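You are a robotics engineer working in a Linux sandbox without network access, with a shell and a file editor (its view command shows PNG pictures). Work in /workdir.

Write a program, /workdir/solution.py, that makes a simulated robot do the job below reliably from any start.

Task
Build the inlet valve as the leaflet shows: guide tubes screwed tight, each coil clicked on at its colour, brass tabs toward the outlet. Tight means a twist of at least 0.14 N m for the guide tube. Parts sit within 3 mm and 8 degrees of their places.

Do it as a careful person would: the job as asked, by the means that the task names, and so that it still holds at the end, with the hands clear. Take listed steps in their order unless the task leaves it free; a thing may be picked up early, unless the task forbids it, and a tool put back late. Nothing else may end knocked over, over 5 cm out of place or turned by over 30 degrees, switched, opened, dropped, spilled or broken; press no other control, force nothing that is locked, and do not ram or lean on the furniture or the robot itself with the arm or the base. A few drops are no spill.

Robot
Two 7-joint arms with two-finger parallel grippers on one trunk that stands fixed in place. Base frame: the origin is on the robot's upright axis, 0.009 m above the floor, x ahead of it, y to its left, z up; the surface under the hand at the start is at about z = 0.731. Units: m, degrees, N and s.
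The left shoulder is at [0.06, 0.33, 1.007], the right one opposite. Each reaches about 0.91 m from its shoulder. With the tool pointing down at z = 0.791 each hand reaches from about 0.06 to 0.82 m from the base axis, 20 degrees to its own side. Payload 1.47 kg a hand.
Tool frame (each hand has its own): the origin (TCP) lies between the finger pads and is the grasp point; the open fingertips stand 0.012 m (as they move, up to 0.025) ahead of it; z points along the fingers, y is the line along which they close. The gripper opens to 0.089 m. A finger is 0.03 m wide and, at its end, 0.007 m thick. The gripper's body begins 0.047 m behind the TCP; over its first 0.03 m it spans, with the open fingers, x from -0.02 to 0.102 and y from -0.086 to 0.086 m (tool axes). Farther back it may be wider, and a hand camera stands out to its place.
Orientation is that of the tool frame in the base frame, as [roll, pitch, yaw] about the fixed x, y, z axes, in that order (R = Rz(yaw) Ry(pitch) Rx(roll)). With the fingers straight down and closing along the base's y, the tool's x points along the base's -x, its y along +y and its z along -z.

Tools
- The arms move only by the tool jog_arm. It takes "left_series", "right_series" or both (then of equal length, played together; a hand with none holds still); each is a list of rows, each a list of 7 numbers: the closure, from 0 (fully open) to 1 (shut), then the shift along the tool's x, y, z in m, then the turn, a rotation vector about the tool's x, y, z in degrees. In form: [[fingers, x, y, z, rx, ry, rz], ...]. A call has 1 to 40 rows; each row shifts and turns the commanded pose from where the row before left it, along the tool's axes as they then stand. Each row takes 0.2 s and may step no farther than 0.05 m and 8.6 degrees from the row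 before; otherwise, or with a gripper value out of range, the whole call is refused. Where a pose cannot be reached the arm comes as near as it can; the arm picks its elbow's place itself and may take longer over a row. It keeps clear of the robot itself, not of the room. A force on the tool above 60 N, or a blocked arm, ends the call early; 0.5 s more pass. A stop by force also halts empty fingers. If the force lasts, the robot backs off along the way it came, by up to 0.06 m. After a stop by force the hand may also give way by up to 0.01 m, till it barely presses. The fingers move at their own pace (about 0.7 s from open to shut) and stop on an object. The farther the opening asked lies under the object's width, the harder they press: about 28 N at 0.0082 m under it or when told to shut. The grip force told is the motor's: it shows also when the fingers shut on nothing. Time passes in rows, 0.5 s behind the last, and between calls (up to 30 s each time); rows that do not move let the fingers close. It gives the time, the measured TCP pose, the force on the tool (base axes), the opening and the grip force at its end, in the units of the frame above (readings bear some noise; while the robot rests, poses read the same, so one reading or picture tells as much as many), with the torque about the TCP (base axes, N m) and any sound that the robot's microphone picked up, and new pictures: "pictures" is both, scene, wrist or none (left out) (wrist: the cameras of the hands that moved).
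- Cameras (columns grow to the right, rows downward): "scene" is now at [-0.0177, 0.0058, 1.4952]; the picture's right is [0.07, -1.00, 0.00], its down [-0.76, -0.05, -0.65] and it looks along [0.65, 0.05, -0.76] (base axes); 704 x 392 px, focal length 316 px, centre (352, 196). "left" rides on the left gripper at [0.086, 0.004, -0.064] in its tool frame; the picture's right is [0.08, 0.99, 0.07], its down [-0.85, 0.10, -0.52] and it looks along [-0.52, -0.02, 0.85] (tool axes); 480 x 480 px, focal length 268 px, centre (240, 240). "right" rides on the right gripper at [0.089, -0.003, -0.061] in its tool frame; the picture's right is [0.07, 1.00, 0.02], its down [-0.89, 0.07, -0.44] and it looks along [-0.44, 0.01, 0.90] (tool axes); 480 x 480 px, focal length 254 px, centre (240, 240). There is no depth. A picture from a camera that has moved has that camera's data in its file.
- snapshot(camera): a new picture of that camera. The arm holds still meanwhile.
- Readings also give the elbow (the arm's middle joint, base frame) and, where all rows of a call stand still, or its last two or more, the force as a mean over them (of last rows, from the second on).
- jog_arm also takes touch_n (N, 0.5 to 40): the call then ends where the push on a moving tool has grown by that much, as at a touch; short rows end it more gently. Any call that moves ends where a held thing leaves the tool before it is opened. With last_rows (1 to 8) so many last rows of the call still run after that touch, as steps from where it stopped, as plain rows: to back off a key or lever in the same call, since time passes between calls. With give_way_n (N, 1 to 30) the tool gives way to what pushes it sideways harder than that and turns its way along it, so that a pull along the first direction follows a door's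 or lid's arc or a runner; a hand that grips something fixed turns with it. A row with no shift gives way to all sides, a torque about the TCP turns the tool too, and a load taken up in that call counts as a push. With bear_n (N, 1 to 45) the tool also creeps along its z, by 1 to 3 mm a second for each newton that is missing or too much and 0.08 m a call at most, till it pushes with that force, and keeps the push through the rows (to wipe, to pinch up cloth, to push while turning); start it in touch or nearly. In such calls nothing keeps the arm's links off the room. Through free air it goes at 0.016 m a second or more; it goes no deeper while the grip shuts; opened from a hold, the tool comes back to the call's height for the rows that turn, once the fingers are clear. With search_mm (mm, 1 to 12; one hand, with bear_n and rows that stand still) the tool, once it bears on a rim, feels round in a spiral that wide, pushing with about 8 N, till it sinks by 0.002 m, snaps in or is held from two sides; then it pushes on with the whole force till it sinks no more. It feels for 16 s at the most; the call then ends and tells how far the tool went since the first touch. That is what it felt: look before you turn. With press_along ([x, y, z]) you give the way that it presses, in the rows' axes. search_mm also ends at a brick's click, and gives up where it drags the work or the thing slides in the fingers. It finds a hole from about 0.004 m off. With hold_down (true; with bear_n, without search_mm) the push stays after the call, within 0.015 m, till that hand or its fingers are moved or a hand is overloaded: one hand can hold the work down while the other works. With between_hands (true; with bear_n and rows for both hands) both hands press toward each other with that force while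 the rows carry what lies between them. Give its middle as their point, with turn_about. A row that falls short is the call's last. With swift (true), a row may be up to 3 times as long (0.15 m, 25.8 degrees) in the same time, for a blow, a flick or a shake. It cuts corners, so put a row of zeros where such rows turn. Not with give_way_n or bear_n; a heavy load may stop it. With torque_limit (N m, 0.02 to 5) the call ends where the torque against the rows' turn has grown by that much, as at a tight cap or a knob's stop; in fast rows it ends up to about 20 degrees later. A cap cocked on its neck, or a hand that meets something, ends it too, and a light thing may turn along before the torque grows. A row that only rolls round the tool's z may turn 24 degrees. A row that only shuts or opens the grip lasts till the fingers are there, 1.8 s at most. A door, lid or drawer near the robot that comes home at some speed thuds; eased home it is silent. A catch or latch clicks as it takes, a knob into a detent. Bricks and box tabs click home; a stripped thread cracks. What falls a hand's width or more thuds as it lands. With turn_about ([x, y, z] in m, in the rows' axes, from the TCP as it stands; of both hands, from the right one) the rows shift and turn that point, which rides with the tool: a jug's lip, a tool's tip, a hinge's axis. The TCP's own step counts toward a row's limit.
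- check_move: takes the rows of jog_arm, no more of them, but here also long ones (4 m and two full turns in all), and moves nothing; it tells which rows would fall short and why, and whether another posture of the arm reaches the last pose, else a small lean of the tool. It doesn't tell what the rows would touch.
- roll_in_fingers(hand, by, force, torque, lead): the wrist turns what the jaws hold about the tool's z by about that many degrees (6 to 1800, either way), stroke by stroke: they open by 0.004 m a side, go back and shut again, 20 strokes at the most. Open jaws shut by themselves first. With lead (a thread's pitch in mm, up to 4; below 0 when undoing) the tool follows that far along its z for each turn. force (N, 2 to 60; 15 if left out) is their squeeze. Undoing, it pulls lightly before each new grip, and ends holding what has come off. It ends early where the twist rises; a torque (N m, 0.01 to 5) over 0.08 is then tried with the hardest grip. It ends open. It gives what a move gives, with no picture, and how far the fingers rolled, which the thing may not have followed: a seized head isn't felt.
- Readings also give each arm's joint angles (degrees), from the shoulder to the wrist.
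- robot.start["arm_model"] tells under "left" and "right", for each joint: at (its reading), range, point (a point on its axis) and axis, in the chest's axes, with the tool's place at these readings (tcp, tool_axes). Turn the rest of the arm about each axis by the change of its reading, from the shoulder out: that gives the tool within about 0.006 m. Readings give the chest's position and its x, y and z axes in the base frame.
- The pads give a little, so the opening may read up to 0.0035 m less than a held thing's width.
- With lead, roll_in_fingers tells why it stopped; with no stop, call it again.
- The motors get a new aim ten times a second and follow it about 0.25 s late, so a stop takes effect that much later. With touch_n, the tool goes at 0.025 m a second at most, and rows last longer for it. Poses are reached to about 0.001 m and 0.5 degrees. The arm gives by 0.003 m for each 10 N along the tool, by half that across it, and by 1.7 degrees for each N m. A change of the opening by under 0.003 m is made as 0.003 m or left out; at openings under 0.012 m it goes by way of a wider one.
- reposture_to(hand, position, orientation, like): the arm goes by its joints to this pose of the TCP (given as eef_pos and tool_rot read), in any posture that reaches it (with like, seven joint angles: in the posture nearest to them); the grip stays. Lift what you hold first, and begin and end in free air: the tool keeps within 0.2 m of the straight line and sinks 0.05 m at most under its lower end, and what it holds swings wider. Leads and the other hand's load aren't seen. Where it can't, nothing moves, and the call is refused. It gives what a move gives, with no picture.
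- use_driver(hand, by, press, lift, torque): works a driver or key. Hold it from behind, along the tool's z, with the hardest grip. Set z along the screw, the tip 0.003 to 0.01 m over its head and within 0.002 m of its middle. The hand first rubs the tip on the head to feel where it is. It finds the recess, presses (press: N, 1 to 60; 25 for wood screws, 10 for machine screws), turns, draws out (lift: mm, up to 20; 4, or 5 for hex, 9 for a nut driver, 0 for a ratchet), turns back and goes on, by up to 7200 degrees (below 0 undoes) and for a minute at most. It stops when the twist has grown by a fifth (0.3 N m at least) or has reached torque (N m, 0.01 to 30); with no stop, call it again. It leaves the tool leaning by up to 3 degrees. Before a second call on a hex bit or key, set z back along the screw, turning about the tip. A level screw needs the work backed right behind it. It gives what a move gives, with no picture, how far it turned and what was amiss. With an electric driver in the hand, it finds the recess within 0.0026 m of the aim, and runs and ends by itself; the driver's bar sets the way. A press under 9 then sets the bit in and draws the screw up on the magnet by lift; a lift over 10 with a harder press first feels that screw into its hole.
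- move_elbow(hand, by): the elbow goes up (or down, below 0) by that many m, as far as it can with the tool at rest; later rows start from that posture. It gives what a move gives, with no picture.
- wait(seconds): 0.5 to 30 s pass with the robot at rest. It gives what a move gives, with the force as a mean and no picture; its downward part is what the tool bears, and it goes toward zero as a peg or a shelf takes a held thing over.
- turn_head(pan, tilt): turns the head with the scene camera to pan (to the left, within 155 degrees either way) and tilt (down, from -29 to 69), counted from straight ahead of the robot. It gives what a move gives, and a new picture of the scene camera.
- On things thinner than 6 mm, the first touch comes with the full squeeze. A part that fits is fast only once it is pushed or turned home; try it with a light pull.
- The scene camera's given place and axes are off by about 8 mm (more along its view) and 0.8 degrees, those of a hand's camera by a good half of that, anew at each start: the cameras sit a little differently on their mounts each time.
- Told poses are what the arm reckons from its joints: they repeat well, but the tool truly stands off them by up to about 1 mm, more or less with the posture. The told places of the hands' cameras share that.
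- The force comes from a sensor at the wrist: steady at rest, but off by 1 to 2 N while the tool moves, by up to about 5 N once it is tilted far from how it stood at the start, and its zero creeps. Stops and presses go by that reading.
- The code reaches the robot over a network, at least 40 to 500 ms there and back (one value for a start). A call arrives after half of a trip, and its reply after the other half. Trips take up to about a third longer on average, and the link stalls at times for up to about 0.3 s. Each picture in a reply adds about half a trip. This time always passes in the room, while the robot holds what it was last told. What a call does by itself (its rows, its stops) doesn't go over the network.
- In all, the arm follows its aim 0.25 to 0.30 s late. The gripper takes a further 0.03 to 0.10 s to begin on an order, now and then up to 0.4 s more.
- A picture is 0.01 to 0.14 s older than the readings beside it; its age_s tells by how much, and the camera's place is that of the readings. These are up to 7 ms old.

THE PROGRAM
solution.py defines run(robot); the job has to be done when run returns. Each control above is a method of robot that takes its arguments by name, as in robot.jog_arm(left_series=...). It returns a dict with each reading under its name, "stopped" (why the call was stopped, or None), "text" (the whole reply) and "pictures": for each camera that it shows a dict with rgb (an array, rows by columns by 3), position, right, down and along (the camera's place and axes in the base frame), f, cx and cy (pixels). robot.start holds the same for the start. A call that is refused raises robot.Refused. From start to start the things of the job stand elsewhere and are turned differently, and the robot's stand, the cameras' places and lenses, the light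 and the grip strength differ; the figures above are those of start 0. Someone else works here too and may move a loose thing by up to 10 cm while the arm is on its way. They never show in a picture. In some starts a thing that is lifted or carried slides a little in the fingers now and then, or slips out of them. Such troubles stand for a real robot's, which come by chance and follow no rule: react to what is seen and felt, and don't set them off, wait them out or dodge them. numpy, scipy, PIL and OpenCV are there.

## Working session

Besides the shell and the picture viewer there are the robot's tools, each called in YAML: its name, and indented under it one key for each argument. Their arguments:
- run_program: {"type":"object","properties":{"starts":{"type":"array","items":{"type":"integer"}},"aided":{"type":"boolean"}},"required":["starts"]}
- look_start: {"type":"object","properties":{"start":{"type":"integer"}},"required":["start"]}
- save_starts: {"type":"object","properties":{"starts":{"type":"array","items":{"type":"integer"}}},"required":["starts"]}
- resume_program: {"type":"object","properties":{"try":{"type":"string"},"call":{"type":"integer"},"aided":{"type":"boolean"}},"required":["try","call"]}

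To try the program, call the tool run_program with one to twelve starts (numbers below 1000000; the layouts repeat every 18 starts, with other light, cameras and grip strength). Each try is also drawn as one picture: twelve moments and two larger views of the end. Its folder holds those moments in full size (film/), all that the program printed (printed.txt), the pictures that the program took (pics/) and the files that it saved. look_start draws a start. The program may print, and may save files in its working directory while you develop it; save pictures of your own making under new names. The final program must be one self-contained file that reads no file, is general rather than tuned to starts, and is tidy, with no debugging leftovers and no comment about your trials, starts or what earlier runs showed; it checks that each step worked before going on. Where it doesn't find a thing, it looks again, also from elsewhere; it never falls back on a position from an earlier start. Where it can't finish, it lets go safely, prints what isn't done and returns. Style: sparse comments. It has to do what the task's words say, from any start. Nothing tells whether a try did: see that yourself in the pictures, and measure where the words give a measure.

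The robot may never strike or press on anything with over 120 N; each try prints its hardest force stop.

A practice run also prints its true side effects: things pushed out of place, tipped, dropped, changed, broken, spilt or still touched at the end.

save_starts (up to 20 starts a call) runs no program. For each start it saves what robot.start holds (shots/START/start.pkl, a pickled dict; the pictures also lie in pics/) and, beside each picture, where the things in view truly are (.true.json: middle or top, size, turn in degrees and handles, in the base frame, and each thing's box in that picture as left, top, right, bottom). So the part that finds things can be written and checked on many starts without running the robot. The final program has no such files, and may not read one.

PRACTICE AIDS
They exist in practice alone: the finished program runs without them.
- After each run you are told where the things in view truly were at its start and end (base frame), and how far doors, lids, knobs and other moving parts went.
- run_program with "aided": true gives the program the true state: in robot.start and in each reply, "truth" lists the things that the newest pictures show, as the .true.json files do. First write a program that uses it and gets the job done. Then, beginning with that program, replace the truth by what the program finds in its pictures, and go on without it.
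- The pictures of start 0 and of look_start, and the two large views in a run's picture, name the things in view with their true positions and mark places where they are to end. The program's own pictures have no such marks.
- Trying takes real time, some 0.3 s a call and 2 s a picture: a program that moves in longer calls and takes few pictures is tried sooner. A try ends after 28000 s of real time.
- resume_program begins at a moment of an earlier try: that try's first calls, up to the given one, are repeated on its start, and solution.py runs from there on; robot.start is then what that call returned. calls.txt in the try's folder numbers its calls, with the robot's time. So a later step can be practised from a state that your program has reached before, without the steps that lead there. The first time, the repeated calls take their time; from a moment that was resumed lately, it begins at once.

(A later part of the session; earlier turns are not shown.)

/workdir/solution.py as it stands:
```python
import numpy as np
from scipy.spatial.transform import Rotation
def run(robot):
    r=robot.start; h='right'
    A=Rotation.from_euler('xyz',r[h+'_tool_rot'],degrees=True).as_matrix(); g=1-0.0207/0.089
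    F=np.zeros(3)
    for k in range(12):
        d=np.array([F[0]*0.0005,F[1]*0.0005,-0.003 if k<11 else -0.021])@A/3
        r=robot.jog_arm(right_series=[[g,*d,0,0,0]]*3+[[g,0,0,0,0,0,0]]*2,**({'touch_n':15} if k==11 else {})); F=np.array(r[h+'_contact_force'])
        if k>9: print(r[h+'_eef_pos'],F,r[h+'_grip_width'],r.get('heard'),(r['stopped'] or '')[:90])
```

```bash
cd /workdir && cat src/c_see.py src/d_arm.py
```

```text
# ---- Pictures ----

ON_FLOOR = (5, 5, 0, 0, 0, 10, 0)


def sample(image, pixels, method=cv2.INTER_LINEAR):
    if not pixels.size:
        return np.zeros(pixels.shape[:2] + image.shape[2:], image.dtype)
    return cv2.remap(image, np.clip(pixels - 0.5, -9, 9999).astype(np.float32), None, method)


class View:
    def __init__(self, picture, error=np.zeros(6), hand=None):
        self.rgb = picture['rgb'].astype(np.float32)
        self.told = (np.array(picture['position']), np.array([picture[k] for k in ('right', 'down', 'along')]).T)
        self.focal, self.centre = picture['f'], np.array([picture['cx'], picture['cy']])
        self.correct(error)
        self.hand = hand
        self.free = self.clear_of([hand] if hand else [])
        smooth = cv2.GaussianBlur(self.rgb, (0, 0), 0.6)
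        self.dx, self.dy = (cv2.Sobel(smooth, -1, *order) / 8 for order in ((1, 0), (0, 1)))
        xx, yy, xy = (self.dx ** 2).sum(2), (self.dy ** 2).sum(2), (self.dx * self.dy).sum(2)
        self.grain = max(float(np.sqrt(np.percentile(xx + yy, 40))), 0.5)
        self.slopes = np.dstack([xx - yy, 2 * xy]) * (self.free / (xx + yy + (3 * self.grain) ** 2))[..., None]

    def correct(self, error):
        """error: how the camera sits off its told place, in mm and degrees along its own axes."""
        eye, axes = self.told
        self.eye, self.axes = eye + axes @ error[:3] * MM, axes @ turn(error[3:6])

    def project(self, points):
        local = (points - self.eye) @ self.axes
        return self.centre + self.focal * local[..., :2] / np.maximum(local[..., 2:], 1e-3)

    def clear_of(self, things):
        mask = np.ones(self.rgb.shape[:2], np.uint8)
        for thing in things:
            for corners in map(thing.world, thing.shape.hulls):
                if ((corners - self.eye) @ self.axes[:, 2] > 0.01).all():
                    cv2.fillConvexPoly(mask, cv2.convexHull(self.project(corners).astype(np.int32)), 0)
        return cv2.erode(mask, np.ones((3, 3))).astype(np.float32)

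    def tint(self, colour):
        rgb = cv2.GaussianBlur(self.rgb, (0, 0), 0.8) + 8
        light = np.percentile(rgb[::4, ::4], 65, axis=(0, 1))
        r, g, b = np.moveaxis(rgb / np.sqrt(light * light.mean()), 2, 0)
        return {'red': r > 1.5 * np.maximum(g, b), 'blue': (b > 1.35 * r) & (b > 1.1 * g),
                'green': (g > 1.15 * r) & (g > 1.1 * b), 'black': r + g + b < 1.35,
                'grey': (r + g + b < 2.7) & (r < 1.5 * b) & (b < 1.5 * r), '': r > 0}[colour].astype(np.float32)

    def shows(self, points, others=()):
        pixels = self.project(points)
        seen = (np.abs(pixels - self.centre) < self.centre - 4).all(1) & (sample(self.free, pixels[None])[0] > 0.9)
        for other in others:
            seen &= ~other.hides(points, self.eye)
        return seen

    def outline(self, thing, others=(), most=1000):
        """The thing's unhidden edge points in its own frame, with their normals in the picture."""
        eye = thing.local(self.eye)
        edges = thing.shape.edges_from(eye)
        edges = edges[np.argsort(np.arange(len(edges)) * 0.618 % 1)[:most]]
        edges = edges[~thing.shape.hides(edges[:, :3], eye)]
        if others is not None:
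            edges = edges[self.shows(thing.world(edges[:, :3]), others)]
        points = edges[:, :3]
        way = self.project(thing.world(points + 0.1 * edges[:, 3:])) - self.project(thing.world(points))
        return points, way[:, ::-1] * (1, -1) / (norm(way, axis=1, keepdims=True) + 1e-12)

    def match(self, thing, others, reach):
        """For each outline point the likeliest edge along its normal, and how far to trust it."""
        points, normals = self.outline(thing, others)
        pixels, steps = self.project(thing.world(points)), np.arange(-reach - 1, reach + 1.01, 0.5)
        path = pixels[:, None] + normals[:, None] * steps[:, None]
        dx, dy = sample(self.dx, path, cv2.INTER_CUBIC), sample(self.dy, path, cv2.INTER_CUBIC)
        nx, ny = normals[:, :1, None], normals[:, 1:, None]
        across, along = norm(dx * nx + dy * ny, axis=2), norm(dx * ny - dy * nx, axis=2)
        before, middle, after = across[:, :-2], across[:, 1:-1], across[:, 2:]
        trust = middle ** 2 / (middle ** 2 + 9 * along[:, 1:-1] ** 2 + (3 * self.grain) ** 2)
        trust *= (middle >= before) & (middle > after)
        best = np.arange(len(path)), (trust * middle ** 0.3 * np.exp(-(steps[1:-1] / reach) ** 2)).argmax(1)
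        bend = np.minimum(before[best] + after[best] - 2 * middle[best], -1e-6)
        offset = steps[1:-1][best[1]] + np.clip(0.25 * (before[best] - after[best]) / bend, -0.5, 0.5)
        return points, normals, pixels + normals * offset[:, None], trust[best]

    def misfit(self, thing, match):
        points, normals, found, _ = match
        return ((self.project(thing.world(points)) - found) * normals).sum(1)


def solve(scene, x, spread, matches, slack):
    """One robust Gauss-Newton step; scene(x) yields a view, a thing and what may hide it."""
    def misfit(values):
        return np.concatenate([view.misfit(thing, match) for (view, thing, _), match in zip(scene(values), matches)])

    free = np.flatnonzero(spread)
    prior, trust = np.array(spread, float)[free] ** -2, np.concatenate([match[3] for match in matches])
    start, step = misfit(x), np.zeros(len(x))
    slope = np.stack([(misfit(x + 0.02 * unit) - start) / 0.02 for unit in np.eye(len(x))[free]], 1)
    for _ in range(8):
        weight = 3 * trust / (1 + ((start + slope @ step[free]) / slack) ** 2) ** 2
        step[free] = -np.linalg.solve(slope.T * weight @ slope + np.diag(prior),
                                      slope.T @ (weight * start) + prior * x[free])
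    return x + step


def adjust(scene, x, spread, reaches):
    for reach in reaches:
        matches = [view.match(thing, others, reach) for view, thing, others in scene(x)]
        x = solve(scene, x, spread, matches, reach / 2)
    return x


def fit(thing, views, others=(), spread=ON_FLOOR, reaches=(3, 2, 1.5), axes=np.eye(3)):
    def scene(x):
        return [(view, thing.moved(x, axes), others) for view in views]

    return thing.moved(adjust(scene, np.zeros(7), spread, reaches), axes)


def support(thing, views, others=()):
    """How well the pictures bear the thing out, from 0 to 1."""
    hits, tints = [np.zeros(10)], [np.ones(1)]
    for view in views:
        match = view.match(thing, others, 1.5)
        hits.append(match[3] * np.exp(-view.misfit(thing, match) ** 2 / 1.5))
        if thing.colour:
            spots = thing.world(thing.shape.spots)
            tints += list(sample(view.tint(thing.colour), view.project(spots[None, view.shows(spots, others)])))
    return np.concatenate(hits).mean() * min(1, 0.3 + 1.2 * np.concatenate(tints).mean())


def guesses(stances, views, places, others):
    """The best place in each tile for each stance, by how the picture's edges run along the outline."""
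    model = stances[0]
    masks = [view.clear_of(others) * view.free for view in views]
    slopes = [view.slopes * mask[..., None] for view, mask in zip(views, masks)]
    tints = [view.tint(model.colour) * mask for view, mask in zip(views, masks)]
    cells = np.floor((places - places.min(0))[:, :2] / np.clip(2 * model.shape.radius * MM, 0.045, 0.14)) @ (1, 999)
    for cell in np.unique(cells):
        tile = places[cells == cell]
        for stance in stances:
            left = tile
            if model.colour:
                spots = left[:, None] + stance.world(model.shape.spots)
                left = left[np.mean([sample(t, v.project(spots)) for v, t in zip(views, tints)], (0, 2)) > 0.3]
                if not len(left):
                    continue
            outlines = [view.outline(stance.shifted(left.mean(0)), None, 120) for view in views]
            for count, keep in ((max(24 // len(views), 10), len(left) // 12 + 8), (120, 1)):
                score = 0
                for view, slope, (points, normals) in zip(views, slopes, outlines):
                    nx, ny = normals[:count].T
                    seen = sample(slope, view.project(left[:, None] + stance.world(points[:count])))
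                    score += (seen[..., 0] @ (nx * nx - ny * ny) + seen[..., 1] @ (2 * nx * ny)) / max(len(nx), 1)
                left = left[np.argsort(-score)[:keep]]
            yield score.max(), stance.shifted(left[0])


def find(stances, views, places, others=(), spread=ON_FLOOR):
    """The best fit and its support. A stance is the thing as it would stand on the origin."""
    ranked = sorted(guesses(stances, views, places, others), key=lambda guess: -guess[0])
    fits = [fit(thing, views, others, spread, (4, 3, 2, 1.5)) for _, thing in ranked[:5]]
    return max([(None, 0), *((thing, support(thing, views, others)) for thing in fits)], key=lambda pair: pair[1])


def headings(thing, step):
    return [replace(thing, pos=turn(UP * yaw) @ thing.pos, axes=turn(UP * yaw) @ thing.axes)
            for yaw in np.arange(0, thing.shape.period or 1, step)]


# ---- Arms ----

STRETCH_LIMIT, ROLL_LIMIT, CROSSING_LIMIT = 0.637, 150, 0.16


@dataclass
class Pose:
    """A tool pose: the heading of the camera's side, not wrapped, and the lean off straight down."""
    pos: np.ndarray
    psi: float
    lean: np.ndarray = field(default_factory=lambda: np.zeros(3))

    @property
    def axes(self):
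        return turn(self.lean) @ turn(UP * self.psi) * (1, -1, -1)

    def shifted(self, shift):
        return Pose(self.pos + shift, self.psi, self.lean)

    def at_height(self, z):
        return Pose(level(self.pos, z), self.psi, self.lean)

    def swung(self, angle, pivot):
        swing = turn(UP * angle)
        return Pose(pivot + swing @ (self.pos - pivot), self.psi + angle, swing @ self.lean)

    def toward(self, other, share):
        return Pose(self.pos + (other.pos - self.pos) * share, self.psi + (other.psi - self.psi) * share,
                    self.lean + (other.lean - self.lean) * share)


class Arm:
    def __init__(self, robot, name):
        self.robot, self.name, self.side = robot, name, 1 if name == 'left' else -1
        start = robot.start
        self.shoulder = start['chest position'] + np.array(start['arm_model'][name]['point'][0]) @ start['chest axes']
        self.home = Pose(np.array([0.54, self.side * 0.38, 0.96]), self.side * 15)
        self.camera_error, self.offset = np.zeros(6), np.zeros(3)
        self.opening, self.heard, self.zero = FULL_OPENING, '', np.zeros((2, 3))
        self.read(start)
        self.aim = self.pose

    def read(self, reply):
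        def reading(key):
            return np.array(reply[f'{self.name}_{key}'])

        self.reply, self.stopped = reply, reply.get('stopped') or ''
        self.heard += str(reply.get('heard', ''))
        self.joints, self.width, self.grip = reading('joint angles'), reading('grip_width'), reading('grasp_force')
        self.force, self.torque = [reading('contact_force'), reading('torque')] - self.zero
        axes = Rotation.from_euler('xyz', reading('tool_rot'), degrees=True).as_matrix()
        self.pose = self.pose_of(reading('eef_pos') + self.offset, axes, self.side * self.joints[6])

    def tare(self):
        self.zero = self.zero + [self.force, self.torque]

    def twist(self, pivot):
        return (self.torque + np.cross(self.pose.pos - pivot, self.force))[2]

    def bearing(self, point):
        return heading(point - self.shoulder)

    def pose_of(self, pos, axes, roll=0):
        hinge, near = np.cross(axes[:, 2], UP), self.bearing(pos) + roll
        lean = hinge / max(norm(hinge), 1e-9) * np.degrees(np.arctan2(norm(hinge), -axes[2, 2]))
        return Pose(pos, near + wrap(heading(turn(-lean) @ axes[:, 0]) - near), lean)

    def roll(self, pose):
        return pose.psi - self.bearing(pose.pos)

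    def stretch(self, pose):
        """From the shoulder to the wrist, which lies behind and beside the tool."""
        down = pose.axes[:, 2]
        way = pose.pos - 0.247 * down - self.shoulder
        return np.hypot(way @ down, norm(np.cross(way, down)) - 0.076)

    def reaches(self, pose):
        return (abs(self.roll(pose)) <= ROLL_LIMIT and self.stretch(pose) <= STRETCH_LIMIT
                and self.side * pose.pos[1] >= -CROSSING_LIMIT)

    def drawn_in(self, pose):
        while self.stretch(pose) > STRETCH_LIMIT:
            pose = pose.shifted(turn(UP * self.bearing(pose.pos)) @ (-0.002, 0, 0))
        return pose

    def jog(self, *targets, opening=None, rest=0, step=0.04, swing=8, **options):
        """Goes through the targets; False if it was stopped on the way."""
        if opening is not None:
            self.opening = float(np.clip(opening, 0, FULL_OPENING))
        path = [self.aim]
        for target in targets:
            last = path[-1]
            turned = abs(target.psi - last.psi) + norm(target.lean - last.lean)
            count = int(max(norm(target.pos - last.pos) / step, turned / swing)) + 1
            path += [last.toward(target, (i + 1) / count) for i in range(count)]
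        path += path[-1:] * max(rest, not targets)
        pictures = options.pop('pictures', None)
        while len(path) > 1:
            rows = [[1 - self.opening / FULL_OPENING, *((b.pos - a.pos) @ a.axes).tolist(),
                     *turn_vector(a.axes.T @ b.axes).tolist()] for a, b in zip(path, path[1:41])]
            path = path[len(rows):]
            if pictures and len(path) == 1:
                options['pictures'] = pictures
            self.read(self.robot.jog_arm(**{f'{self.name}_series': rows}, **options))
            self.aim = self.pose if self.stopped else path[0]
            if self.stopped:
                return False
        return True

    def go(self, *targets, within=0.0015, **options):
        """Moves through free air and settles at the last target."""
        goal = targets[-1]
        for _ in range(3):
            if not self.jog(*targets, rest=4, **options):
                raise Setback(self.stopped)
            off, askew = np.abs(self.pose.pos - goal.pos).max(), norm(turn_vector(goal.axes.T @ self.pose.axes))
            if off < within and askew < 0.7:
                return
            self.aim, targets = self.pose if askew >= 0.7 else replace(goal, pos=self.pose.pos), [goal]
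        if off > 0.004 or askew > 2:
            raise Setback(f'the {self.name} arm falls short')

    def feel(self, z, force, step=0.001, **options):
        """Straight up or down to that height; True if it met something."""
        goal = self.aim.at_height(z)
        if self.jog(goal, step=step, touch_n=force, **options):
            return False
        if 'force' not in self.stopped:
            raise Setback(self.stopped)
        self.aim = goal.at_height(self.pose.pos[2])
        return True

    def travel(self, goal, height, **options):
        over = [self.drawn_in(pose.at_height(max(height, pose.pos[2]))) for pose in (self.aim, goal)]
        self.go(*over, goal, **options)

    def unfold(self, goal):
        """To the goal by the joints, with the elbow up."""
        like = [-self.side * self.bearing(goal.pos), 10, 0, 110, 0, 60, self.side * self.roll(goal)]
        angles = Rotation.from_matrix(goal.axes).as_euler('xyz', degrees=True)
        with suppress(self.robot.Refused):
            self.read(self.robot.reposture_to(hand=self.name, position=goal.pos.tolist(),
                                              orientation=angles.tolist(), like=[float(a) for a in like]))
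            self.aim = self.pose

    def view(self):
        """The hand camera's picture; the arm must be at rest."""
        pictures = self.reply.pop('pictures', None) or self.robot.snapshot(camera=self.name)['pictures']
        picture = dict(pictures[self.name], position=pictures[self.name]['position'] + self.offset)
        return View(picture, self.camera_error, Thing(fingers(self.width), self.pose.pos, self.pose.axes))
```

```bash
cd /workdir && cat src/e_bench.py src/f_plan.py
```

```text
# ---- What stands where ----

SURE = 0.35


class Bench:
    def __init__(self, valve):
        self.valve, self.table = valve, valve.pos[2]
        self.hot_side = 0
        self.mounted, self.fastened = [], []  # pairs of a part and a side
        self.loose, self.fixed = [], []

    def seat(self, part, side, valve=None):
        valve, (y, z) = valve or self.valve, part.seat
        z += part.rest * ((part, side) not in self.fastened)
        return replace(valve, shape=part, pos=valve.world((side * TRACK, y, z)),
                       colour=part.colours[side != self.hot_side])

    def to_do(self):
        return [(part, side) for part, side in product(STEPS, SIDES)
                if (part, side) not in (self.fastened if part.rest else self.mounted)]

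    def open_sides(self, part):
        return [side for side in SIDES if (part, side) not in self.mounted]

    def assembly(self, valve=None):
        return [valve or self.valve, *(self.seat(part, side, valve) for part, side in self.mounted)]

    def things(self):
        return self.assembly() + self.loose + self.fixed

    def around(self, point, radius, but=None):
        return [thing for thing in self.things() if thing is not but
                and apart(thing.pos, point) < radius + thing.shape.radius * thing.size * MM]

    def headroom(self):
        return max(self.table + 0.06, *(thing.top for thing in self.assembly() + self.loose))

    def on_floor(self, points):
        points = np.array(points)
        points[..., 2] = self.table
        for thing in [self.valve, *self.loose]:
            if thing.shape in (VALVE, TRAY):
                inside = (np.abs(thing.local(points)) < thing.shape.corners.max(0))[..., :2].all(-1)
                floor = thing.world(UP * (PLATE if thing.shape is VALVE else TRAY_FLOOR))[2]
                points[..., 2] = np.where(inside, floor, points[..., 2])
        return points

    def clearance(self, points, things):
        gaps = [points[:, 2].min() - self.table + 0.002]
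        for thing in things:
            near = points[(points[:, 2] < thing.top + 0.02)
                          & (apart(points, thing.middle) < 0.05 + thing.shape.radius * MM)]
            gaps.append(thing.distance(near).min(initial=0.02))
        return min(gaps)

    def missing(self, held):
        known, missing = [thing.name for thing in self.things() + held], []
        for shape in (TRAY, COIL, TUBE, FILTER, DIAPHRAGM, PLUNGER):
            for colour in getattr(shape, 'colours', ('', '')):
                thing = Thing(shape, np.zeros(3), size=self.valve.size, colour=colour)
                if thing.name in known:
                    known.remove(thing.name)
                else:
                    missing.append(thing)
        return missing

    def read_labels(self, views):
        warmth = 0
        for view, side in product(views, SIDES):
            spots = self.valve.world([(side * TRACK + x, y, PLATE) for x in range(-18, 19, 3) for y in (-64, -56)])
            pixels = view.project(spots[None, view.shows(spots, [self.valve])])
            warmth += side * sample(view.tint('red') - view.tint('blue'), pixels).sum()
        if abs(warmth) < 10:
            raise Setback('the HOT and COLD labels cannot be told apart')
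        self.hot_side = int(np.sign(warmth))

    def track_valve(self, views, hiding=()):
        """Refits the valve with what is on it; False if it is not where it was."""
        def scene(x):
            whole = self.assembly(self.valve.moved(x))
            return [(view, thing, [*hiding, *(other for other in whole if other is not thing)])
                    for view in views for thing in whole if thing.shape in (VALVE, TUBE)]

        valve = self.valve.moved(adjust(scene, np.zeros(7), (5, 5, 0.3, 0, 0, 5, 0), (6, 4, 2, 1.5)))
        if support(valve, views, [*hiding, *self.assembly(valve)[1:]]) < SURE:
            return False
        self.valve.become(valve)
        return True

    def refind_valve(self, views, hiding=()):
        stances = headings(replace(self.valve, pos=np.zeros(3)), 3)
        valve, score = find(stances, views, disc(self.valve.pos, 0.13, 0.0025), hiding)
        if score >= SURE * 0.7:
            self.valve.become(valve)
        return score >= SURE * 0.7 and self.track_valve(views, hiding)

    def confirm(self, thing, views, spread=ON_FLOOR):
        """Refits a loose thing, or forgets it if it is not there."""
        others = self.around(thing.pos, 0.1, thing)
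        seen = fit(thing, views, others, spread)
        if support(seen, views, others) < 0.22:
            self.loose.remove(thing)
            return False
        thing.become(seen)
        return True

    def sits(self, part, side, views):
        seat = self.seat(part, side)
        others = [thing for thing in self.assembly() if norm(thing.pos - seat.pos) > 0]
        seen = fit(seat, views, others, (2, 2, 0.5, 0, 0, 5, 0))
        return (support(seen, views, others) > 0.42 * part.contrast and norm(seen.pos - seat.pos) < 0.0026
                and norm(turn_vector(seen.axes.T @ seat.axes)) < 6)

    def review_seat(self, part, side, views):
        """Notes a part that sits in that open seat, or lies askew on it."""
        if self.sits(part, side, views):
            self.mounted.append((part, side))
            return
        seat = self.seat(part, side)
        leans = [np.zeros(3), *(turn(UP * yaw) @ (tilt, 0, 0) for tilt in (10, 22) for yaw in range(0, 360, 45))]
        stances = [replace(upright, axes=turn(lean) @ upright.axes)
                   for upright in headings(seat.shifted(-seat.pos), 15) for lean in leans]
        places = np.vstack([disc(seat.world(UP * z), 0.006, 0.0013) for z in np.arange(0, part.entry + 2, 1.5)])
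        thing, score = find(stances, views, places, (), (3, 3, 3, 8, 8, 8, 0))
        if thing and support(thing, views, self.assembly()) >= SURE:
            self.loose.append(thing)

    def take_stock(self, views, centre, radius, held):
        def in_sight(thing):
            others = self.around(thing.pos, 0.1, thing)
            return sum(view.shows(thing.world(thing.shape.edges[:, :3]), others).mean() for view in views) > 1.3

        for thing in list(filter(in_sight, self.loose)):
            self.confirm(thing, views)
        if apart(self.valve.pos, centre) < radius and (self.track_valve(views) or self.refind_valve(views)):
            for part, side in self.to_do()[:2]:
                wanted = self.seat(part, side).name in [thing.name for thing in self.missing(held)]
                if wanted and part is self.to_do()[0][0] and side in self.open_sides(part):
                    self.review_seat(part, side, views)
        absent = set()
        for model in self.missing(held):
            if model.name in absent:
                continue
            others = self.around(centre, radius + 0.1)
            if model.shape is TRAY:
                stances, places = headings(model, 2), disc(level(centre, self.table), radius, 0.003)
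            else:
                stances, places = headings(model, 10), self.on_floor(disc(centre, radius, 0.0013))
            for other in others:
                if model.shape is TRAY and other.shape in (TRAY, VALVE):
                    places = places[apart(places, other.pos) > 0.15]
                elif TRAY not in (model.shape, other.shape):
                    places = places[other.distance(places + UP * 0.006) > 0.004]
            thing, score = find(stances, views, places, others) if len(places) else (None, 0)
            if score >= SURE:
                self.loose.append(thing)
            else:
                absent.add(model.name)


# ---- Choosing the arm and the grip ----

JAW_ROOM = 0.011
TILTS = (0, 6, -6, 12, -12, 18, -18, 24, -24)


@dataclass(frozen=True)
class Grip:
    spin: float  # about the part's axis
    tilt: float  # about the line along which the jaws close
    hold: float  # the point on the part's axis that the fingers aim at, in mm
    bite: float  # how far the fingertips pass that point
    width: float  # of the part there, in mm
    aside: float = 0  # how far their middle lies off that point, toward the camera

    def opening(self, thing):
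        return round(self.width * thing.size * MM, 4)

    def on(self, thing):
        axes = thing.axes @ (turn(UP * self.spin) * (1, -1, -1)) @ turn((0, self.tilt, 0))
        return thing.world(UP * self.hold) + axes @ (self.aside, 0, self.bite - fingertip(self.opening(thing))), axes


@dataclass
class Way:
    """One way for an arm to hold a part where it stands or is to stand."""
    arm: Arm
    grip: Grip
    spin: float = 0  # a turn that leaves the part looking the same
    cost: float = 0

    def pose(self, thing):
        return self.arm.pose_of(*self.grip.on(thing.spun(self.spin)))


def top_grip(spin, tilt, hold, width):
    return Grip(spin, tilt, hold, -0.016 * abs(np.tan(np.radians(tilt))), width)


def top_grips(part):
    return [top_grip(spin, tilt, part.hold + higher, part.width)
            for spin, tilt, higher in product(part.spins, TILTS, (0, 3)) if abs(tilt) + 4 * higher <= 24]


NUT_GRIPS = [top_grip(0, tilt, 3, 46) for tilt in TILTS]
COIL_PUSHES = [Grip(spin, tilt, COIL.height, 0, 20.5, 0.014 * np.sign(tilt)) for spin, tilt in product(COIL.spins, TILTS)]


class Planner:
    def __init__(self, bench, arms):
        self.bench, self.arms = bench, arms

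    def room(self, pose, opening, others):
        return self.bench.clearance(pose.pos + hand_points(opening, opening + JAW_ROOM) @ pose.axes.T, others)

    def ways(self, thing, grips, swing=0):
        """The cheapest way for each arm and grip."""
        part, best = thing.shape, {}
        others = [other for other in self.bench.around(thing.pos, 0.13)
                  if other.shape not in STEPS or apart(other.pos, thing.pos) > MM]
        for arm, grip, spin in product(self.arms, grips, range(0, 360, part.period or 15)):
            way, opening = Way(arm, grip, spin), grip.opening(thing)
            pose = way.pose(thing)
            passed = [pose.shifted(UP * 0.04), *(pose.swung(angle, thing.pos) for angle in {-swing, 0, swing})]
            if not all(map(arm.reaches, passed)):
                continue
            way.cost = (0.4 * norm(pose.lean) + 1.5 * (grip.hold > part.hold) + (arm.roll(pose) / 90) ** 2
                        + 200 * max(max(map(arm.stretch, passed)) - 0.62, 0))
            if (arm, grip) in best and way.cost >= best[arm, grip].cost:
                continue
            way.cost += 2 * max(6 - self.room(pose.shifted(UP * 0.004), opening, others) / MM, 0)
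            if way.cost <= best.get((arm, grip), way).cost and self.room(pose, opening, others) > 0.001:
                best[arm, grip] = way
        return best

    def best_way(self, thing, grips, swing=0):
        ways = self.ways(thing, grips, swing).values()
        if not ways:
            raise Setback(f'no way to get at the {thing.name}')
        return min(ways, key=lambda way: way.cost)

    @staticmethod
    def link(takes, gives):
        pairs = [(takes[key].cost + gives[key].cost, takes[key], gives[key]) for key in takes if key in gives]
        return min(pairs, key=lambda pair: pair[0], default=(np.inf, None, None))

    def free_spots(self):
        between = level(np.mean([arm.shoulder for arm in self.arms], 0) + (0.43, 0, 0), self.bench.table)
        spots = self.bench.on_floor(disc(between, 0.12, 0.02))
        room = np.min([thing.distance(spots + UP * 0.005) for thing in self.bench.things()], 0)
        order = np.argsort(apart(spots, between) - 3 * np.minimum(room, 0.07))
        return spots[order][room[order] > 0.04]

    def detour(self, thing, takes, gives):
        """The cost and first leg of a move by way of a free spot, to change hands or grip."""
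        part, best = thing.shape, (np.inf,)
        for spot in self.free_spots()[:12:4]:
            for yaw in range(0, part.period or 1, 30):
                stop = replace(thing, pos=spot, axes=turn(UP * yaw))
                there = self.ways(stop, dict.fromkeys(grip for _, grip in [*takes, *gives]))
                cost, take, give = self.link(takes, there)
                cost += part.stopover + self.link(there, gives)[0]
                if cost < best[0]:
                    best = cost, take, give, stop, None
            if best[0] < np.inf:
                break
        return best

    def next_move(self, part, takes, regrip=False):
        """The thing to move, the ways to take and give it, where it goes, and the seat's side or None."""
        seats = {side: self.bench.seat(part, side) for side in self.bench.open_sides(part)}
        gives = {side: self.ways(seats[side], top_grips(part)) for side in seats}
        links = {(thing, side): self.link(takes[thing], gives[side])
                 for thing, side in product(takes, seats) if thing.colour == seats[side].colour}

        def total(pair):
            rest = [link[0] for other, link in links.items() if other[0] is not pair[0] and other[1] != pair[1]]
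            return 1.01 * min(links[pair][0], 30) + min([30, *rest])

        for thing, side in sorted(links, key=total):
            move = (np.inf,) if regrip else (*links[thing, side], seats[side], side)
            if move[0] > part.stopover + 2:
                move = min(move, self.detour(thing, takes[thing], gives[side]), key=lambda option: option[0])
            if move[0] < np.inf:
                return thing, *move[1:]
        raise Setback(f'no way to bring a {part.name} to its seat')
```

```bash
cd /workdir && cat src/g_job.py
```

```text
# ---- The job ----

BENCH_MIDDLE = np.array([0.6, 0.0, 0.735])
THREAD_PITCH, THREAD_TURN = 0.0015, 1280
SNUG, TIGHT = 0.06, 0.19
CLICK_FORCE = 52
GIVE = 0.0005  # m for each N of side force, so that a coil does not bind on its tube
PATIENCE = 6
PECKS = ((0, 0), (0, 0), (1, 0), (-1, 0), (0, 1), (0, -1))


class Job:
    def __init__(self, robot):
        self.robot = robot
        self.arms = [Arm(robot, 'left'), Arm(robot, 'right')]
        self.arm = None  # the one at work; the other is parked
        self.held = self.grip = None  # the part in its fingers, in the tool's frame
        self.ready = self.regrip = False
        self.bench = self.planner = None

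    # -- Getting about --

    def park(self, arm):
        arm.travel(arm.home, arm.home.pos[2], within=0.004)
        if abs(arm.joints[0] + arm.side * arm.bearing(arm.home.pos)) > 60:
            arm.unfold(arm.home)

    def use(self, arm):
        if self.arm and self.arm is not arm:
            self.park(self.arm)
        self.arm = arm

    def travel(self, goal, **options):
        self.arm.travel(goal, self.bench.headroom() + (0.06 if self.held else 0.05), **options)

    def load(self):
        return [self.in_hand()] if self.held else []

    def in_hand(self):
        pose = self.arm.pose
        return replace(self.held, pos=pose.pos + pose.axes @ self.held.pos, axes=pose.axes @ self.held.axes)

    def carrying_to(self, target):
        axes = target.axes @ self.held.axes.T
        return self.arm.pose_of(target.pos - axes @ self.held.pos, axes)

    # -- Looking --

    def look(self, point, roll, height, opening=FULL_OPENING, tilt=0):
        arm, point = self.arm, level(point, self.bench.table)
        hinge = turn(UP * arm.bearing(point)) @ (0, -1, 0)
        for lean in range(tilt, 31, 3):
            pose = Pose(point, arm.bearing(point) + arm.side * roll, hinge * lean)
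            pose = pose.shifted(-pose.axes @ (0.03, 0, height)).at_height(point[2] + height)
            if arm.stretch(pose) <= STRETCH_LIMIT:
                break
        pose = arm.drawn_in(pose)
        while self.bench.clearance(pose.pos + hand_points(FULL_OPENING) @ pose.axes.T, self.bench.fixed) < 0.02:
            pose = pose.shifted((-0.01, 0, 0))
        arm.travel(pose, self.bench.headroom() + 0.045, opening=None if self.held else opening,
                   pictures='wrist', within=0.004)
        return arm.view()

    def nearest_arm(self, point):
        return min(self.arms, key=lambda arm: apart(arm.shoulder, point) - 0.05 * (arm is self.arm))

    def scan(self, point, radius=0.14):
        self.use(self.arm if self.held else self.nearest_arm(point))
        rolls = np.array([100, 0, -100]) * (1 if self.arm.joints[6] > 0 else -1)
        self.bench.take_stock([self.look(point, roll, 0.16) for roll in rolls], point, radius, self.load())

    def overview(self, stances, places):
        for pan, tilt in ((0, 48), (14, 40), (-14, 56)):
            self.robot.turn_head(pan=pan, tilt=tilt)
            view = View(self.robot.snapshot(camera='scene')['pictures']['scene'])
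            thing, score = find(stances, [view], places, spread=(15, 15, 0, 0, 0, 10, 5))
            if score >= SURE:
                return thing
        return None

    def calibrate(self):
        """Fits the valve, its scale and how the hand cameras sit, from views all round it."""
        bench, shots, matches = self.bench, [], []
        for arm in self.arms:
            self.use(arm)
            arm.camera_error, arm.offset = np.zeros(6), np.zeros(3)
            for roll, height, opening, tilt in ((60, 0.17, 0.089, 0), (130, 0.11, 0.089, 0), (0, 0.11, 0.06, 24),
                                                (-60, 0.1, 0.04, 0), (-130, 0.11, 0.089, 0)):
                view = self.look(bench.valve.pos, roll, height, opening, tilt)
                stances = [Thing(VALVE, np.zeros(3), turn(UP * yaw) @ bench.valve.axes, size)
                           for yaw in range(-6, 7, 2) for size in np.arange(0.84, 1.2, 0.025)]
                seen, score = find(stances, [view], disc(level(bench.valve.pos, bench.table), 0.055, 0.0015),
                                   spread=(5, 5, 5, 1, 1, 5, 3))
                if score < SURE:
                    raise Setback('the valve is not where it seemed to be')
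                bench.valve.become(seen)
                shots.append((arm, view, replace(view.hand, shape=finger_outline(arm.width))))
                matches.append(view.match(seen, (), 2))
        start = Thing(VALVE, level(bench.valve.pos, bench.table), turn(UP * heading(bench.valve.axes[:, 0])))
        camera = {1: slice(10, 16), -1: slice(16, 22)}

        def valves(x):
            for arm, view, _ in shots:
                view.correct(x[camera[arm.side]])
            return [(view, start.moved(x[:7] - arm.side * np.r_[x[7:10], 0, 0, 0, 0]), ()) for arm, view, _ in shots]

        def with_fingers(x):
            return valves(x) + [(view, outline, None) for _, view, outline in shots]

        spread = (20, 20, 20, 0, 0, 5, 5, 1, 1, 1, *(8, 8, 8, 1, 1, 1) * 2)
        x = np.zeros(len(spread))
        for slack in (100, 10, 2):
            x = solve(valves, x, spread, matches, slack)
        x = adjust(with_fingers, x, spread, (6, 4, 3, 2, 1.5))
        if min(support(valve, [view]) for view, valve, _ in valves(x)) < SURE:
            raise Setback('the views of the valve do not agree')
        for arm in self.arms:
            arm.camera_error, arm.offset = x[camera[arm.side]], arm.side * x[7:10] * MM
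            arm.aim = arm.aim.shifted(arm.offset)
        bench.valve.become(start.moved(x[:7]))
        bench.table = bench.valve.pos[2]
        bench.read_labels([view for _, view, _ in shots])

    def prepare(self):
        self.arm = None
        for arm in self.arms:
            if abs(arm.pose.psi) > 150:
                arm.unfold(replace(arm.home, psi=np.sign(arm.pose.psi) * 90))
            self.park(arm)
        valve = self.overview(headings(Thing(VALVE, np.zeros(3)), 6), disc(BENCH_MIDDLE, 0.35, 0.005))
        if not valve:
            raise Setback('the valve is not in sight')
        self.bench = Bench(valve)
        self.planner = Planner(self.bench, self.arms)
        leaflet = self.overview([Thing(LEAFLET, np.zeros(3), turn(UP * yaw) @ turn((63, 0, 0)), size)
                                 for yaw in range(-130, -49, 4) for size in (0.94, 1, 1.06)],
                                disc(valve.pos + (0.25, 0, 0), 0.25, 0.008))
        self.bench.fixed = [leaflet] if leaflet else []
        self.calibrate()
        for arm in reversed(self.arms):
            self.use(arm)
            beside = self.bench.valve.pos + (0, arm.side * 0.27, 0)
            stances = headings(Thing(TRAY, np.zeros(3), size=self.bench.valve.size), 2)
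            tray, score = find(stances, [self.look(beside, -90, 0.23)], disc(beside, 0.18, 0.003), [self.bench.valve])
            self.scan(tray.pos if score >= SURE else beside)
        self.ready = True
        self.search(STEPS)

    def search(self, parts):
        """Looks ever farther from the hand until these parts are accounted for."""
        bench, start = self.bench, self.arm.pose.pos
        points = [bench.valve.pos + (x, y, 0) for x in (0.02, -0.17) for y in (-0.36, -0.18, 0, 0.18, 0.36)]
        for point in sorted(points, key=lambda point: apart(point, start)):
            if any(thing.shape in parts for thing in bench.missing(self.load())):
                self.scan(point)

    # -- Handling --

    def pick(self, thing, way):
        self.use(way.arm)
        arm, bench, width = self.arm, self.bench, way.grip.opening(thing)
        pose = way.pose(thing)
        over = max(pose.pos[2] + 0.05, *(other.top + 0.036 for other in bench.loose))
        self.travel(arm.drawn_in(pose.at_height(over)), opening=width + JAW_ROOM, pictures='wrist', within=0.003)
        if not bench.confirm(thing, [arm.view()]):
            raise Setback(f'the {thing.name} is not where it was')
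        pose = way.pose(thing)
        arm.go(pose.shifted(UP * 0.04))
        met = arm.feel(pose.pos[2] - 0.0005, 4, step=0.004, rest=3, pictures='wrist')
        if met and arm.pose.pos[2] > pose.pos[2] + 0.001:
            raise Setback(f'the fingers met something beside the {thing.name}')
        if not bench.confirm(thing, [arm.view()], (1, 1, 0, 0, 0, 1, 0)):
            raise Setback(f'the {thing.name} is not between the fingers')
        arm.jog(opening=width - thing.shape.squeeze * MM, rest=4)
        self.held = replace(thing, pos=(thing.pos - arm.pose.pos) @ arm.pose.axes * (1, 0, 1),
                            axes=way.pose(thing).axes.T @ thing.spun(way.spin).axes)
        self.grip, self.regrip = way.grip, False
        bench.loose.remove(thing)
        if not (self.holding() and arm.jog(arm.aim.shifted(UP * 0.04), step=0.01) and self.holding()):
            raise Setback(f'the {thing.name} is not in the fingers')

    def holding(self):
        width = self.grip.opening(self.held)
        return self.arm.grip > 2 and 0.45 * width < self.arm.width < width + 0.002

    def check_hand(self, view):
        """Makes sure of the held part, and follows it if it has slid down the fingers."""
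        if not self.holding():
            raise Setback(f'the {self.held.name} is not in the fingers')
        part, axes = replace(self.in_hand(), colour=''), self.arm.pose.axes
        if part.shape is DIAPHRAGM:
            part.axes = axes * (1, self.arm.width / self.grip.opening(part), 1) @ axes.T @ part.axes
        slide = max(np.arange(-1, 16, 0.5) * MM, key=lambda slide: support(part.shifted(axes[:, 2] * slide), [view]))
        if slide > 0.0012:
            self.held = self.held.shifted((0, 0, slide))

    def let_go(self, width):
        arm = self.arm
        arm.jog(opening=width + JAW_ROOM, rest=2)
        self.held = None
        arm.go(arm.drawn_in(arm.aim.shifted(UP * 0.03)), arm.drawn_in(arm.aim.shifted(UP * 0.06)),
               step=0.015, pictures='wrist', within=0.003)

    def set_down(self, target):
        arm, pose = self.arm, self.carrying_to(target)
        self.travel(pose.shifted(UP * 0.04), pictures='wrist')
        self.check_hand(arm.view())
        if not (arm.feel(pose.pos[2] + 0.005, 4, step=0.004) or arm.feel(pose.pos[2] - 0.01, 3)):
            raise Setback('nothing under the part to put it on')
        self.bench.loose.append(replace(target, pos=level(self.in_hand().pos, target.pos[2])))
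        self.let_go(self.grip.opening(target))

    def centre(self, point):
        """The arm steps by whole millimetres; a slight lean brings the part's foot the rest of the way."""
        arm = self.arm
        for _ in range(4):
            part = self.in_hand()
            off = (point - part.pos) * (1, 1, 0)
            shift, lean = np.trunc(off / MM + 0.2 * np.sign(off)) * MM, np.zeros(3)
            if not shift.any() and norm(off) > 0.00025 and part.tilt < 1.8:
                lean = np.degrees(np.cross(off, UP) / (arm.pose.pos[2] - part.pos[2]))
            if not (shift.any() or lean.any()):
                return
            arm.jog(Pose(arm.aim.pos + shift, arm.aim.psi, arm.aim.lean + lean), rest=2)

    def insert(self, side, spin, peck):
        """Lowers the held part into its seat; True if it went all the way."""
        arm, bench, part = self.arm, self.bench, self.held.shape
        entry = part.entry * bench.valve.size * MM
        above = arm.drawn_in(self.carrying_to(bench.seat(part, side).spun(spin)).shifted(UP * (entry + 0.03)))
        self.travel(above, pictures='wrist', within=0.003)
        view = arm.view()
        self.check_hand(view)
        if not bench.track_valve([view], self.load()):
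            raise Setback('the valve is not where it was')
        seat = bench.seat(part, side).spun(spin).shifted(turn(UP * above.psi) @ (*peck, 0) * MM)
        pose = self.carrying_to(seat)
        arm.go(pose.shifted(UP * (entry + 0.012)), pose.shifted(UP * (entry + 0.003)), within=0.002, step=0.01)
        self.centre(seat.pos)
        for force in (2.5, 6):
            met = arm.feel(pose.pos[2] - 0.003 - force * MM, force, step=0.0013)
            short = arm.pose.pos[2] - pose.pos[2]
            if met and short < (0.004 if part is TUBE else 0.0018):
                return True
            if not met or short > entry - 0.0025:
                break
        return arm.feel(arm.pose.pos[2] + 0.012, 3) and part.rest > 0

    def mount(self, side, spin):
        bench, part, self.arm.heard = self.bench, self.held.shape, ''
        if not any(self.insert(side, spin, peck) for peck in PECKS):
            self.regrip = True
            raise Setback(f'the {self.held.name} does not go into its seat')
        self.let_go(self.grip.opening(self.held))
        if part is COIL and 'snap' in self.arm.heard:
            bench.mounted.append((part, side))
            bench.fastened.append((part, side))
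        else:
            self.check_off(bench.mounted, part, side)

    def check_off(self, record, part, side):
        """Enters the step in that record if the picture bears it out."""
        views = [self.arm.view()]
        record.append((part, side))
        if not (self.bench.track_valve(views) and self.bench.sits(part, side, views)):
            record.pop()
            raise Setback(f'the {part.name} does not sit right')

    # -- Fastening --

    def hover(self, part, side, way):
        """Looks at a placed part from above and gives its true place."""
        bench = self.bench
        self.use(way.arm)
        seat = bench.seat(part, side)
        self.travel(self.arm.drawn_in(way.pose(seat).at_height(bench.headroom() + 0.05)), pictures='wrist',
                    opening=way.grip.opening(seat) + JAW_ROOM, within=0.003)
        if not bench.track_valve([self.arm.view()]):
            raise Setback('the valve is not where it was')
        return bench.seat(part, side)

    def tighten(self, pivot):
        arm, at_stop = self.arm, False
        for _ in range(14):
            if arm.force[2] < 4:
                arm.jog(arm.aim.shifted(-UP * 0.002), rest=2)
            if arm.twist(pivot) >= TIGHT:
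                return True
            if at_stop:
                arm.jog(arm.aim.swung(-0.5, pivot), rest=2)
            else:
                limit = TIGHT + 0.05 - max(arm.twist(pivot), 0)
                at_stop = not arm.jog(arm.aim.swung(-8, pivot), swing=0.7, torque_limit=limit)
            if arm.twist(pivot) >= TIGHT:
                return True
        return False

    def screw(self, side):
        bench = self.bench
        way = self.planner.best_way(bench.seat(TUBE, side), NUT_GRIPS, swing=40)
        tube = self.hover(TUBE, side, way)
        arm, base, width = self.arm, way.pose(tube), way.grip.opening(tube)
        others = [thing for thing in bench.around(tube.pos, 0.13) if apart(thing.pos, tube.pos) > MM]
        ends = []
        for stride in (-6, 6):
            angle = 0
            while True:
                pose = base.swung(angle + stride, tube.pos)
                if not arm.reaches(pose) or self.planner.room(pose.shifted(-UP * 0.005), width, others) < 0.002:
                    break
                angle += stride
            ends.append(angle)
        arm.go(base.shifted(UP * 0.06))
        if arm.feel(base.pos[2], 4, step=0.004):
            raise Setback('the fingers met something beside the guide tube')
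        turned, snug = 0, False
        while turned < 1.6 * THREAD_TURN:
            sunk = base.shifted(-UP * THREAD_PITCH * min(turned, THREAD_TURN) / 360)
            back = [*np.arange(arm.pose.psi - base.psi, ends[1], 16), ends[1]]
            arm.go(*(sunk.swung(a, tube.pos) for a in back), within=0.0013, swing=24, swift=True)
            arm.tare()
            arm.jog(opening=width - (0.01 if snug else 0.005), rest=2)
            if snug and self.tighten(tube.pos):
                self.let_go(width)
                self.check_off(bench.fastened, TUBE, side)
                return
            start = arm.aim.shifted(-UP * 0.001)
            arc = [start.swung(-a, tube.pos).shifted(-UP * THREAD_PITCH * a / 360)
                   for a in np.arange(0, ends[1] - ends[0] + 1, 7.8)]
            snug = arm.twist(tube.pos) > SNUG or not arm.jog(*arc, torque_limit=SNUG) or arm.twist(tube.pos) > SNUG
            turned += start.psi - arm.pose.psi
            arm.jog(opening=width + JAW_ROOM, rest=1)
        raise Setback('the guide tube does not get tight')

    def click(self, side):
        way = self.planner.best_way(self.bench.seat(COIL, side), COIL_PUSHES)
        coil = self.hover(COIL, side, way)
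        arm, pose = self.arm, way.pose(coil)
        arm.heard = ''
        arm.go(pose.shifted(UP * 0.012), opening=way.grip.opening(coil), within=0.001)
        arm.tare()
        arm.jog(arm.aim.shifted(-UP * 0.009), step=0.003)
        for _ in range(11):
            push = level(arm.force * GIVE, -0.003)
            if ('snap' in arm.heard or arm.force[2] > 35 or arm.pose.pos[2] < pose.pos[2] - 0.006
                    or not arm.jog(arm.aim.shifted(push), step=0.0015, rest=2)):
                break
        if 'snap' not in arm.heard and arm.force[2] > 12:
            arm.jog(arm.aim.shifted(-UP * 0.035), step=0.007, touch_n=max(CLICK_FORCE - arm.force[2], 1))
        if 'snap' in arm.heard:
            self.bench.fastened.append((COIL, side))
        arm.jog(pose, pose.shifted(UP * 0.01), step=0.005)
        self.let_go(way.grip.opening(coil))
        if (COIL, side) in self.bench.to_do():
            raise Setback('the coil does not click on')

    # -- The course of the work --

    def advance(self):
        bench, planner = self.bench, self.planner
        part = bench.to_do()[0][0]
        placed = [side for side in SIDES if (part, side) in bench.mounted and (part, side) in bench.to_do()]
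        if self.held:
            takes = {self.in_hand(): {(self.arm, self.grip): Way(self.arm, self.grip)}}
            _, _, give, target, side = planner.next_move(part, takes, self.regrip)
            if side:
                self.mount(side, give.spin)
            else:
                self.set_down(target.spun(give.spin))
        elif placed:
            (self.screw if part is TUBE else self.click)(placed[0])
        else:
            self.search([part])
            takes = {thing: planner.ways(thing, top_grips(part)) for thing in bench.loose if thing.shape is part}
            self.pick(*planner.next_move(part, takes)[:2])

    def back_off(self):
        """Rises clear of the work, with the part if it is safely held and free."""
        arm = self.arm
        arm.aim = arm.pose
        if self.held and (not self.holding() or arm.feel(arm.pose.pos[2] + 0.01, 4)):
            self.held = None
        if not self.held and arm.grip > 2:
            arm.jog(opening=arm.width + 0.006, rest=2)
        arm.jog(arm.drawn_in(arm.pose.at_height(max(arm.pose.pos[2], self.bench.headroom() + 0.06))), step=0.015)

    def recover(self):
        if self.arm:
            self.back_off()
        if self.ready:
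            self.scan(self.arm.pose.pos)
        else:
            self.prepare()

    def work(self):
        """Goes on until the job is done or keeps failing at one step."""
        failures = []
        while True:
            try:
                self.recover()
                while self.bench.to_do():
                    self.advance()
                return
            except (Setback, self.robot.Refused) as trouble:
                failures.append(self.ready and len(self.bench.to_do()))
                if failures.count(failures[-1]) >= PATIENCE:
                    print(f'Giving up: {trouble}.')
                    return

    def finish(self):
        with suppress(Setback, self.robot.Refused):
            if self.arm:
                self.back_off()
            if self.held:
                self.set_down(replace(self.in_hand(), pos=self.planner.free_spots()[0]))
        with suppress(Setback, self.robot.Refused):
            self.use(None)
        if not self.ready:
            print('Not done: the whole valve.')
            return
        for part, side in self.bench.to_do():
            print(f"Not done: the {part.name} on the {'HOT' if side == self.bench.hot_side else 'COLD'} side.")


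def run(robot):
    job = Job(robot)
    job.work()
    job.finish()
```

```bash
cd /workdir && cat wrap.py res.py ed.py && cat src/*.py wrap.py > solution.py && python -c "import solution" && ls runs | tail -20
```

```text
# ======== practice-only logging ========
import pickle as _pk, sys as _sys, time as _time, traceback as _tb
_out=None; _calls=[]; _truth=[]; _job=[None]; _events=[]; _extra={}
def _log(*a): print(*a,file=_out,flush=True)
def _who(d=2):
    f=_sys._getframe(d); n=[]
    while f and f.f_code.co_name not in('run',):
        c=f.f_code.co_name
        if not c.startswith(('_','<')) and c not in('jog','advance','work','travel','prepare','fasten','mount'): n.append(c)
        f=f.f_back
    return '.'.join(n[::-1])
def _f(a,k=1,n=1): return '['+' '.join(f'{x*k:.{n}f}' for x in a)+']'
def _vs_truth(t):
    key={'valve body':'body'}.get(t.shape.name,t.name if t.shape is COIL else t.shape.name)
    c=t.world((0,7.5*(t.shape is COIL),t.shape.height/2))
    T=[x for x in _truth if key in x['name']]
    if not T: return ''
    x=min(T,key=lambda x:norm(c-x['centre']))
    return f"dT {_f(c-x['centre'],1000)}"+(f" {wrap(heading(t.axes[:,0])-x['yaw'],t.shape.period):.1f}" if t.shape.period else '')+(f" Ttilt {x['tilt']}" if x['tilt'] else '')
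def _pack(t): return t and (t.shape.name,t.pos,t.axes,t.size,t.colour)
class _Robot:
    def __init__(s,r):
        s.r=r; s.start=r.start; s.Refused=r.Refused; s._keep('start',{},r.start)
    def _keep(s,name,kw,r):
        q=dict(r)
        if r.get('pictures'):
            for p in r['pictures'].values(): p['call']=len(_calls)
            q['pictures']={c:{k:v for k,v in p.items() if k!='rgb'} for c,p in r['pictures'].items()}
        _calls.append((name,kw,q))
        if r.get('truth'): _truth[:]=r['truth']
    def __getattr__(s,name):
        def _call(**kw):
            try: r=getattr(s.r,name)(**kw)
            except s.Refused as e:
                _log('REFUSED',name,e); _calls.append((name,kw,str(e))); raise
            s._keep(name,kw,r); h=kw.get('hand') or ('left' if 'left_series' in kw else 'right' if 'right_series' in kw else None)
            if h:
                x=[l[:75] for l in r['text'].split('\n') if not l.startswith(('chest','head','left_','right_','t:','left joints','right joints'))]
                _log(len(_calls)-1,h[0],_who(),r['t'],_f(r[h+'_eef_pos'],1000),'j',_f(r[h+'_joint angles'],1,0),'F',_f(r[h+'_contact_force']),'Tz',r[h+'_torque'][2],'w',round(r[h+'_grip_width']*1000,1),r[h+'_grasp_force'],*[l.replace('the force on the tool changed by as much','FORCE') for l in x])
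            return r
        return _call
_View=View.__init__
def _view(s,picture,*a,**k): _View(s,picture,*a,**k); s.call=picture.get('call')
View.__init__=_view
def _vp(views): return [(v.call,v.eye,v.axes) for v in views]
_support,_fit,_find=support,fit,find
def support(thing,views,others=()):
    q=_support(thing,views,others); w=_who()
    if 'find' not in w.split('.') and 'check_hand' not in w:
        _log('    SUP',w,thing.name,f'{q:.2f}',_f(thing.pos,1000),_vs_truth(thing)); _events.append(('sup',w,_pack(thing),q,_vp(views)))
    return q
def fit(thing,views,others=(),spread=ON_FLOOR,reaches=(3,2,1.5),axes=np.eye(3)):
    t=_fit(thing,views,others,spread,reaches,axes); w=_who()
    if 'find' not in w.split('.'):
        _log('    FIT',w,t.name,'d',_f((t.pos-thing.pos)@axes,1000),_f(turn_vector(t.axes@thing.axes.T)@axes),f'{_support(thing,views,others):.2f} {_support(t,views,others):.2f}',_vs_truth(t) if 'hand' in w else '')
        if 'hand' in w: _events.append(('fit',w,_pack(t),0,_vp(views)))
    return t
def find(stances,views,*a,**k):
    t0=_time.process_time(); t,q=_find(stances,views,*a,**k)
    _log('    FIND',_who(),stances[0].name,f'{q:.2f}',*((_f(t.pos,1000),f'tilt {t.tilt:.0f} s {t.size:.3f}',_vs_truth(t)) if t else ()),f'{_time.process_time()-t0:.1f}s'); _events.append(('find',_who(),_pack(t),q,_vp(views)))
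    return t,q
_next=Planner.next_move
def _next_move(s,*a):
    t0=_time.process_time(); m=_next(s,*a); thing,take,give,target,side=m
    _log('PLAN',thing.name,take.arm.name,'side',side,'tilt',take.grip.tilt,'hold',take.grip.hold,'cost %.1f %.1f'%(take.cost,give.cost),'roll %.0f %.0f'%(take.arm.roll(take.pose(thing)),take.arm.roll(give.pose(target))),f'{_time.process_time()-t0:.1f}s')
    return m
Planner.next_move=_next_move
def _sb(s,*a): Exception.__init__(s,*a); _log('SETBACK',_who(),*a)
Setback.__init__=_sb
_cal=Job.calibrate
def _calibrate(s):
    _cal(s); _extra['cal']={a.name:(a.camera_error,a.offset) for a in s.arms}; _log('CAL',*[_f(a.camera_error,1,2) for a in s.arms],_f(s.arms[0].offset,1000,2),'s %.4f'%s.bench.valve.size,_vs_truth(s.bench.valve),'hot',s.bench.hot_side)
Job.calibrate=_calibrate
_ins=Job.insert
def _insert(s,side,spin,peck):
    ok=_ins(s,side,spin,peck); t=s.in_hand(); seat=s.bench.seat(t.shape,side); _log('INS' if ok else 'PECK',t.name,_f(t.pos-seat.pos,1000),_vs_truth(t)); return ok
_ch=Job.check_hand
def _check_hand(s,view):
    z=s.held.pos[2]; _ch(s,view); t=s.in_hand(); _events.append(('hand',_who(),_pack(t),0,_vp([view]))); _log('SLID' if s.held.pos[2]!=z else '    HAND',t.name,round((s.held.pos[2]-z)*1000,1),_vs_truth(t))
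Job.check_hand=_check_hand
_fin=Job.finish
def _finish(s):
    _fin(s); _log('END',[(p.name,d) for p,d in s.bench.to_do()])
Job.finish=_finish
Job.insert=_insert
_run=run
def run(robot):
    global _out
    _out=open('out.txt','w')
    try: _run(_Robot(robot))
    except Exception as e:
        _log(_tb.format_exc()); print('FAILED',repr(e))
    finally: _pk.dump(dict(calls=_calls,events=_events,**_extra),open('log.pkl','wb'))
"""res.py RUN.. : one short line per run"""
import sys,glob,re
for d in sorted(sum([glob.glob(f'/workdir/runs/{int(a):03d}_*') for a in sys.argv[1:]],[])):
    L=open(d+'/out.txt').read().split('\n'); call=0; t=0; o=[]
    for l in L:
        m=re.match(r'(\d+) [lr] \S+ ([\d.]+)',l)
        if m: call,t=m.groups()
        if m and 'out of reach' in l: o.append(f'{call}:reach')
        if l.startswith(('SETBACK','SLID','PECK','REFUSED','Traceback','END')): o.append(f"{call}:"+re.sub(r'stopped in row \d+ \(\w+ hand\): |SETBACK | dT.*|; the comm.*','',l)[:70])
    print(d.split('/')[-1],t,' | '.join(o)[:520])
def sub(f,a,b):
    if '/' not in f and not f.endswith('.py'):
        import glob; f=glob.glob(f'/workdir/src/{f}_*.py')[0]
    s=open(f).read(); assert s.count(a)==1,(f,a,s.count(a)); open(f,'w').write(s.replace(a,b))
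def block(f,start,end,new):
    """replace from start up to (not including) end"""
    import glob; f=glob.glob(f'/workdir/src/{f}_*.py')[0] if not f.endswith('.py') else f
    s=open(f).read(); assert s.count(start)==1,(start,s.count(start)); i=s.index(start); j=s.index(end,i+len(start)) if end else len(s)
    open(f,'w').write(s[:i]+new+s[j:])
018_start121
018_start123
018_start124
018_start125
019_start114
019_start115
019_start116
019_start117
019_start121
019_start123
019_start124
019_start125
019_start126
019_start127
019_start128
019_start129
020_start127
021_start127
022_start127
023_start127
```

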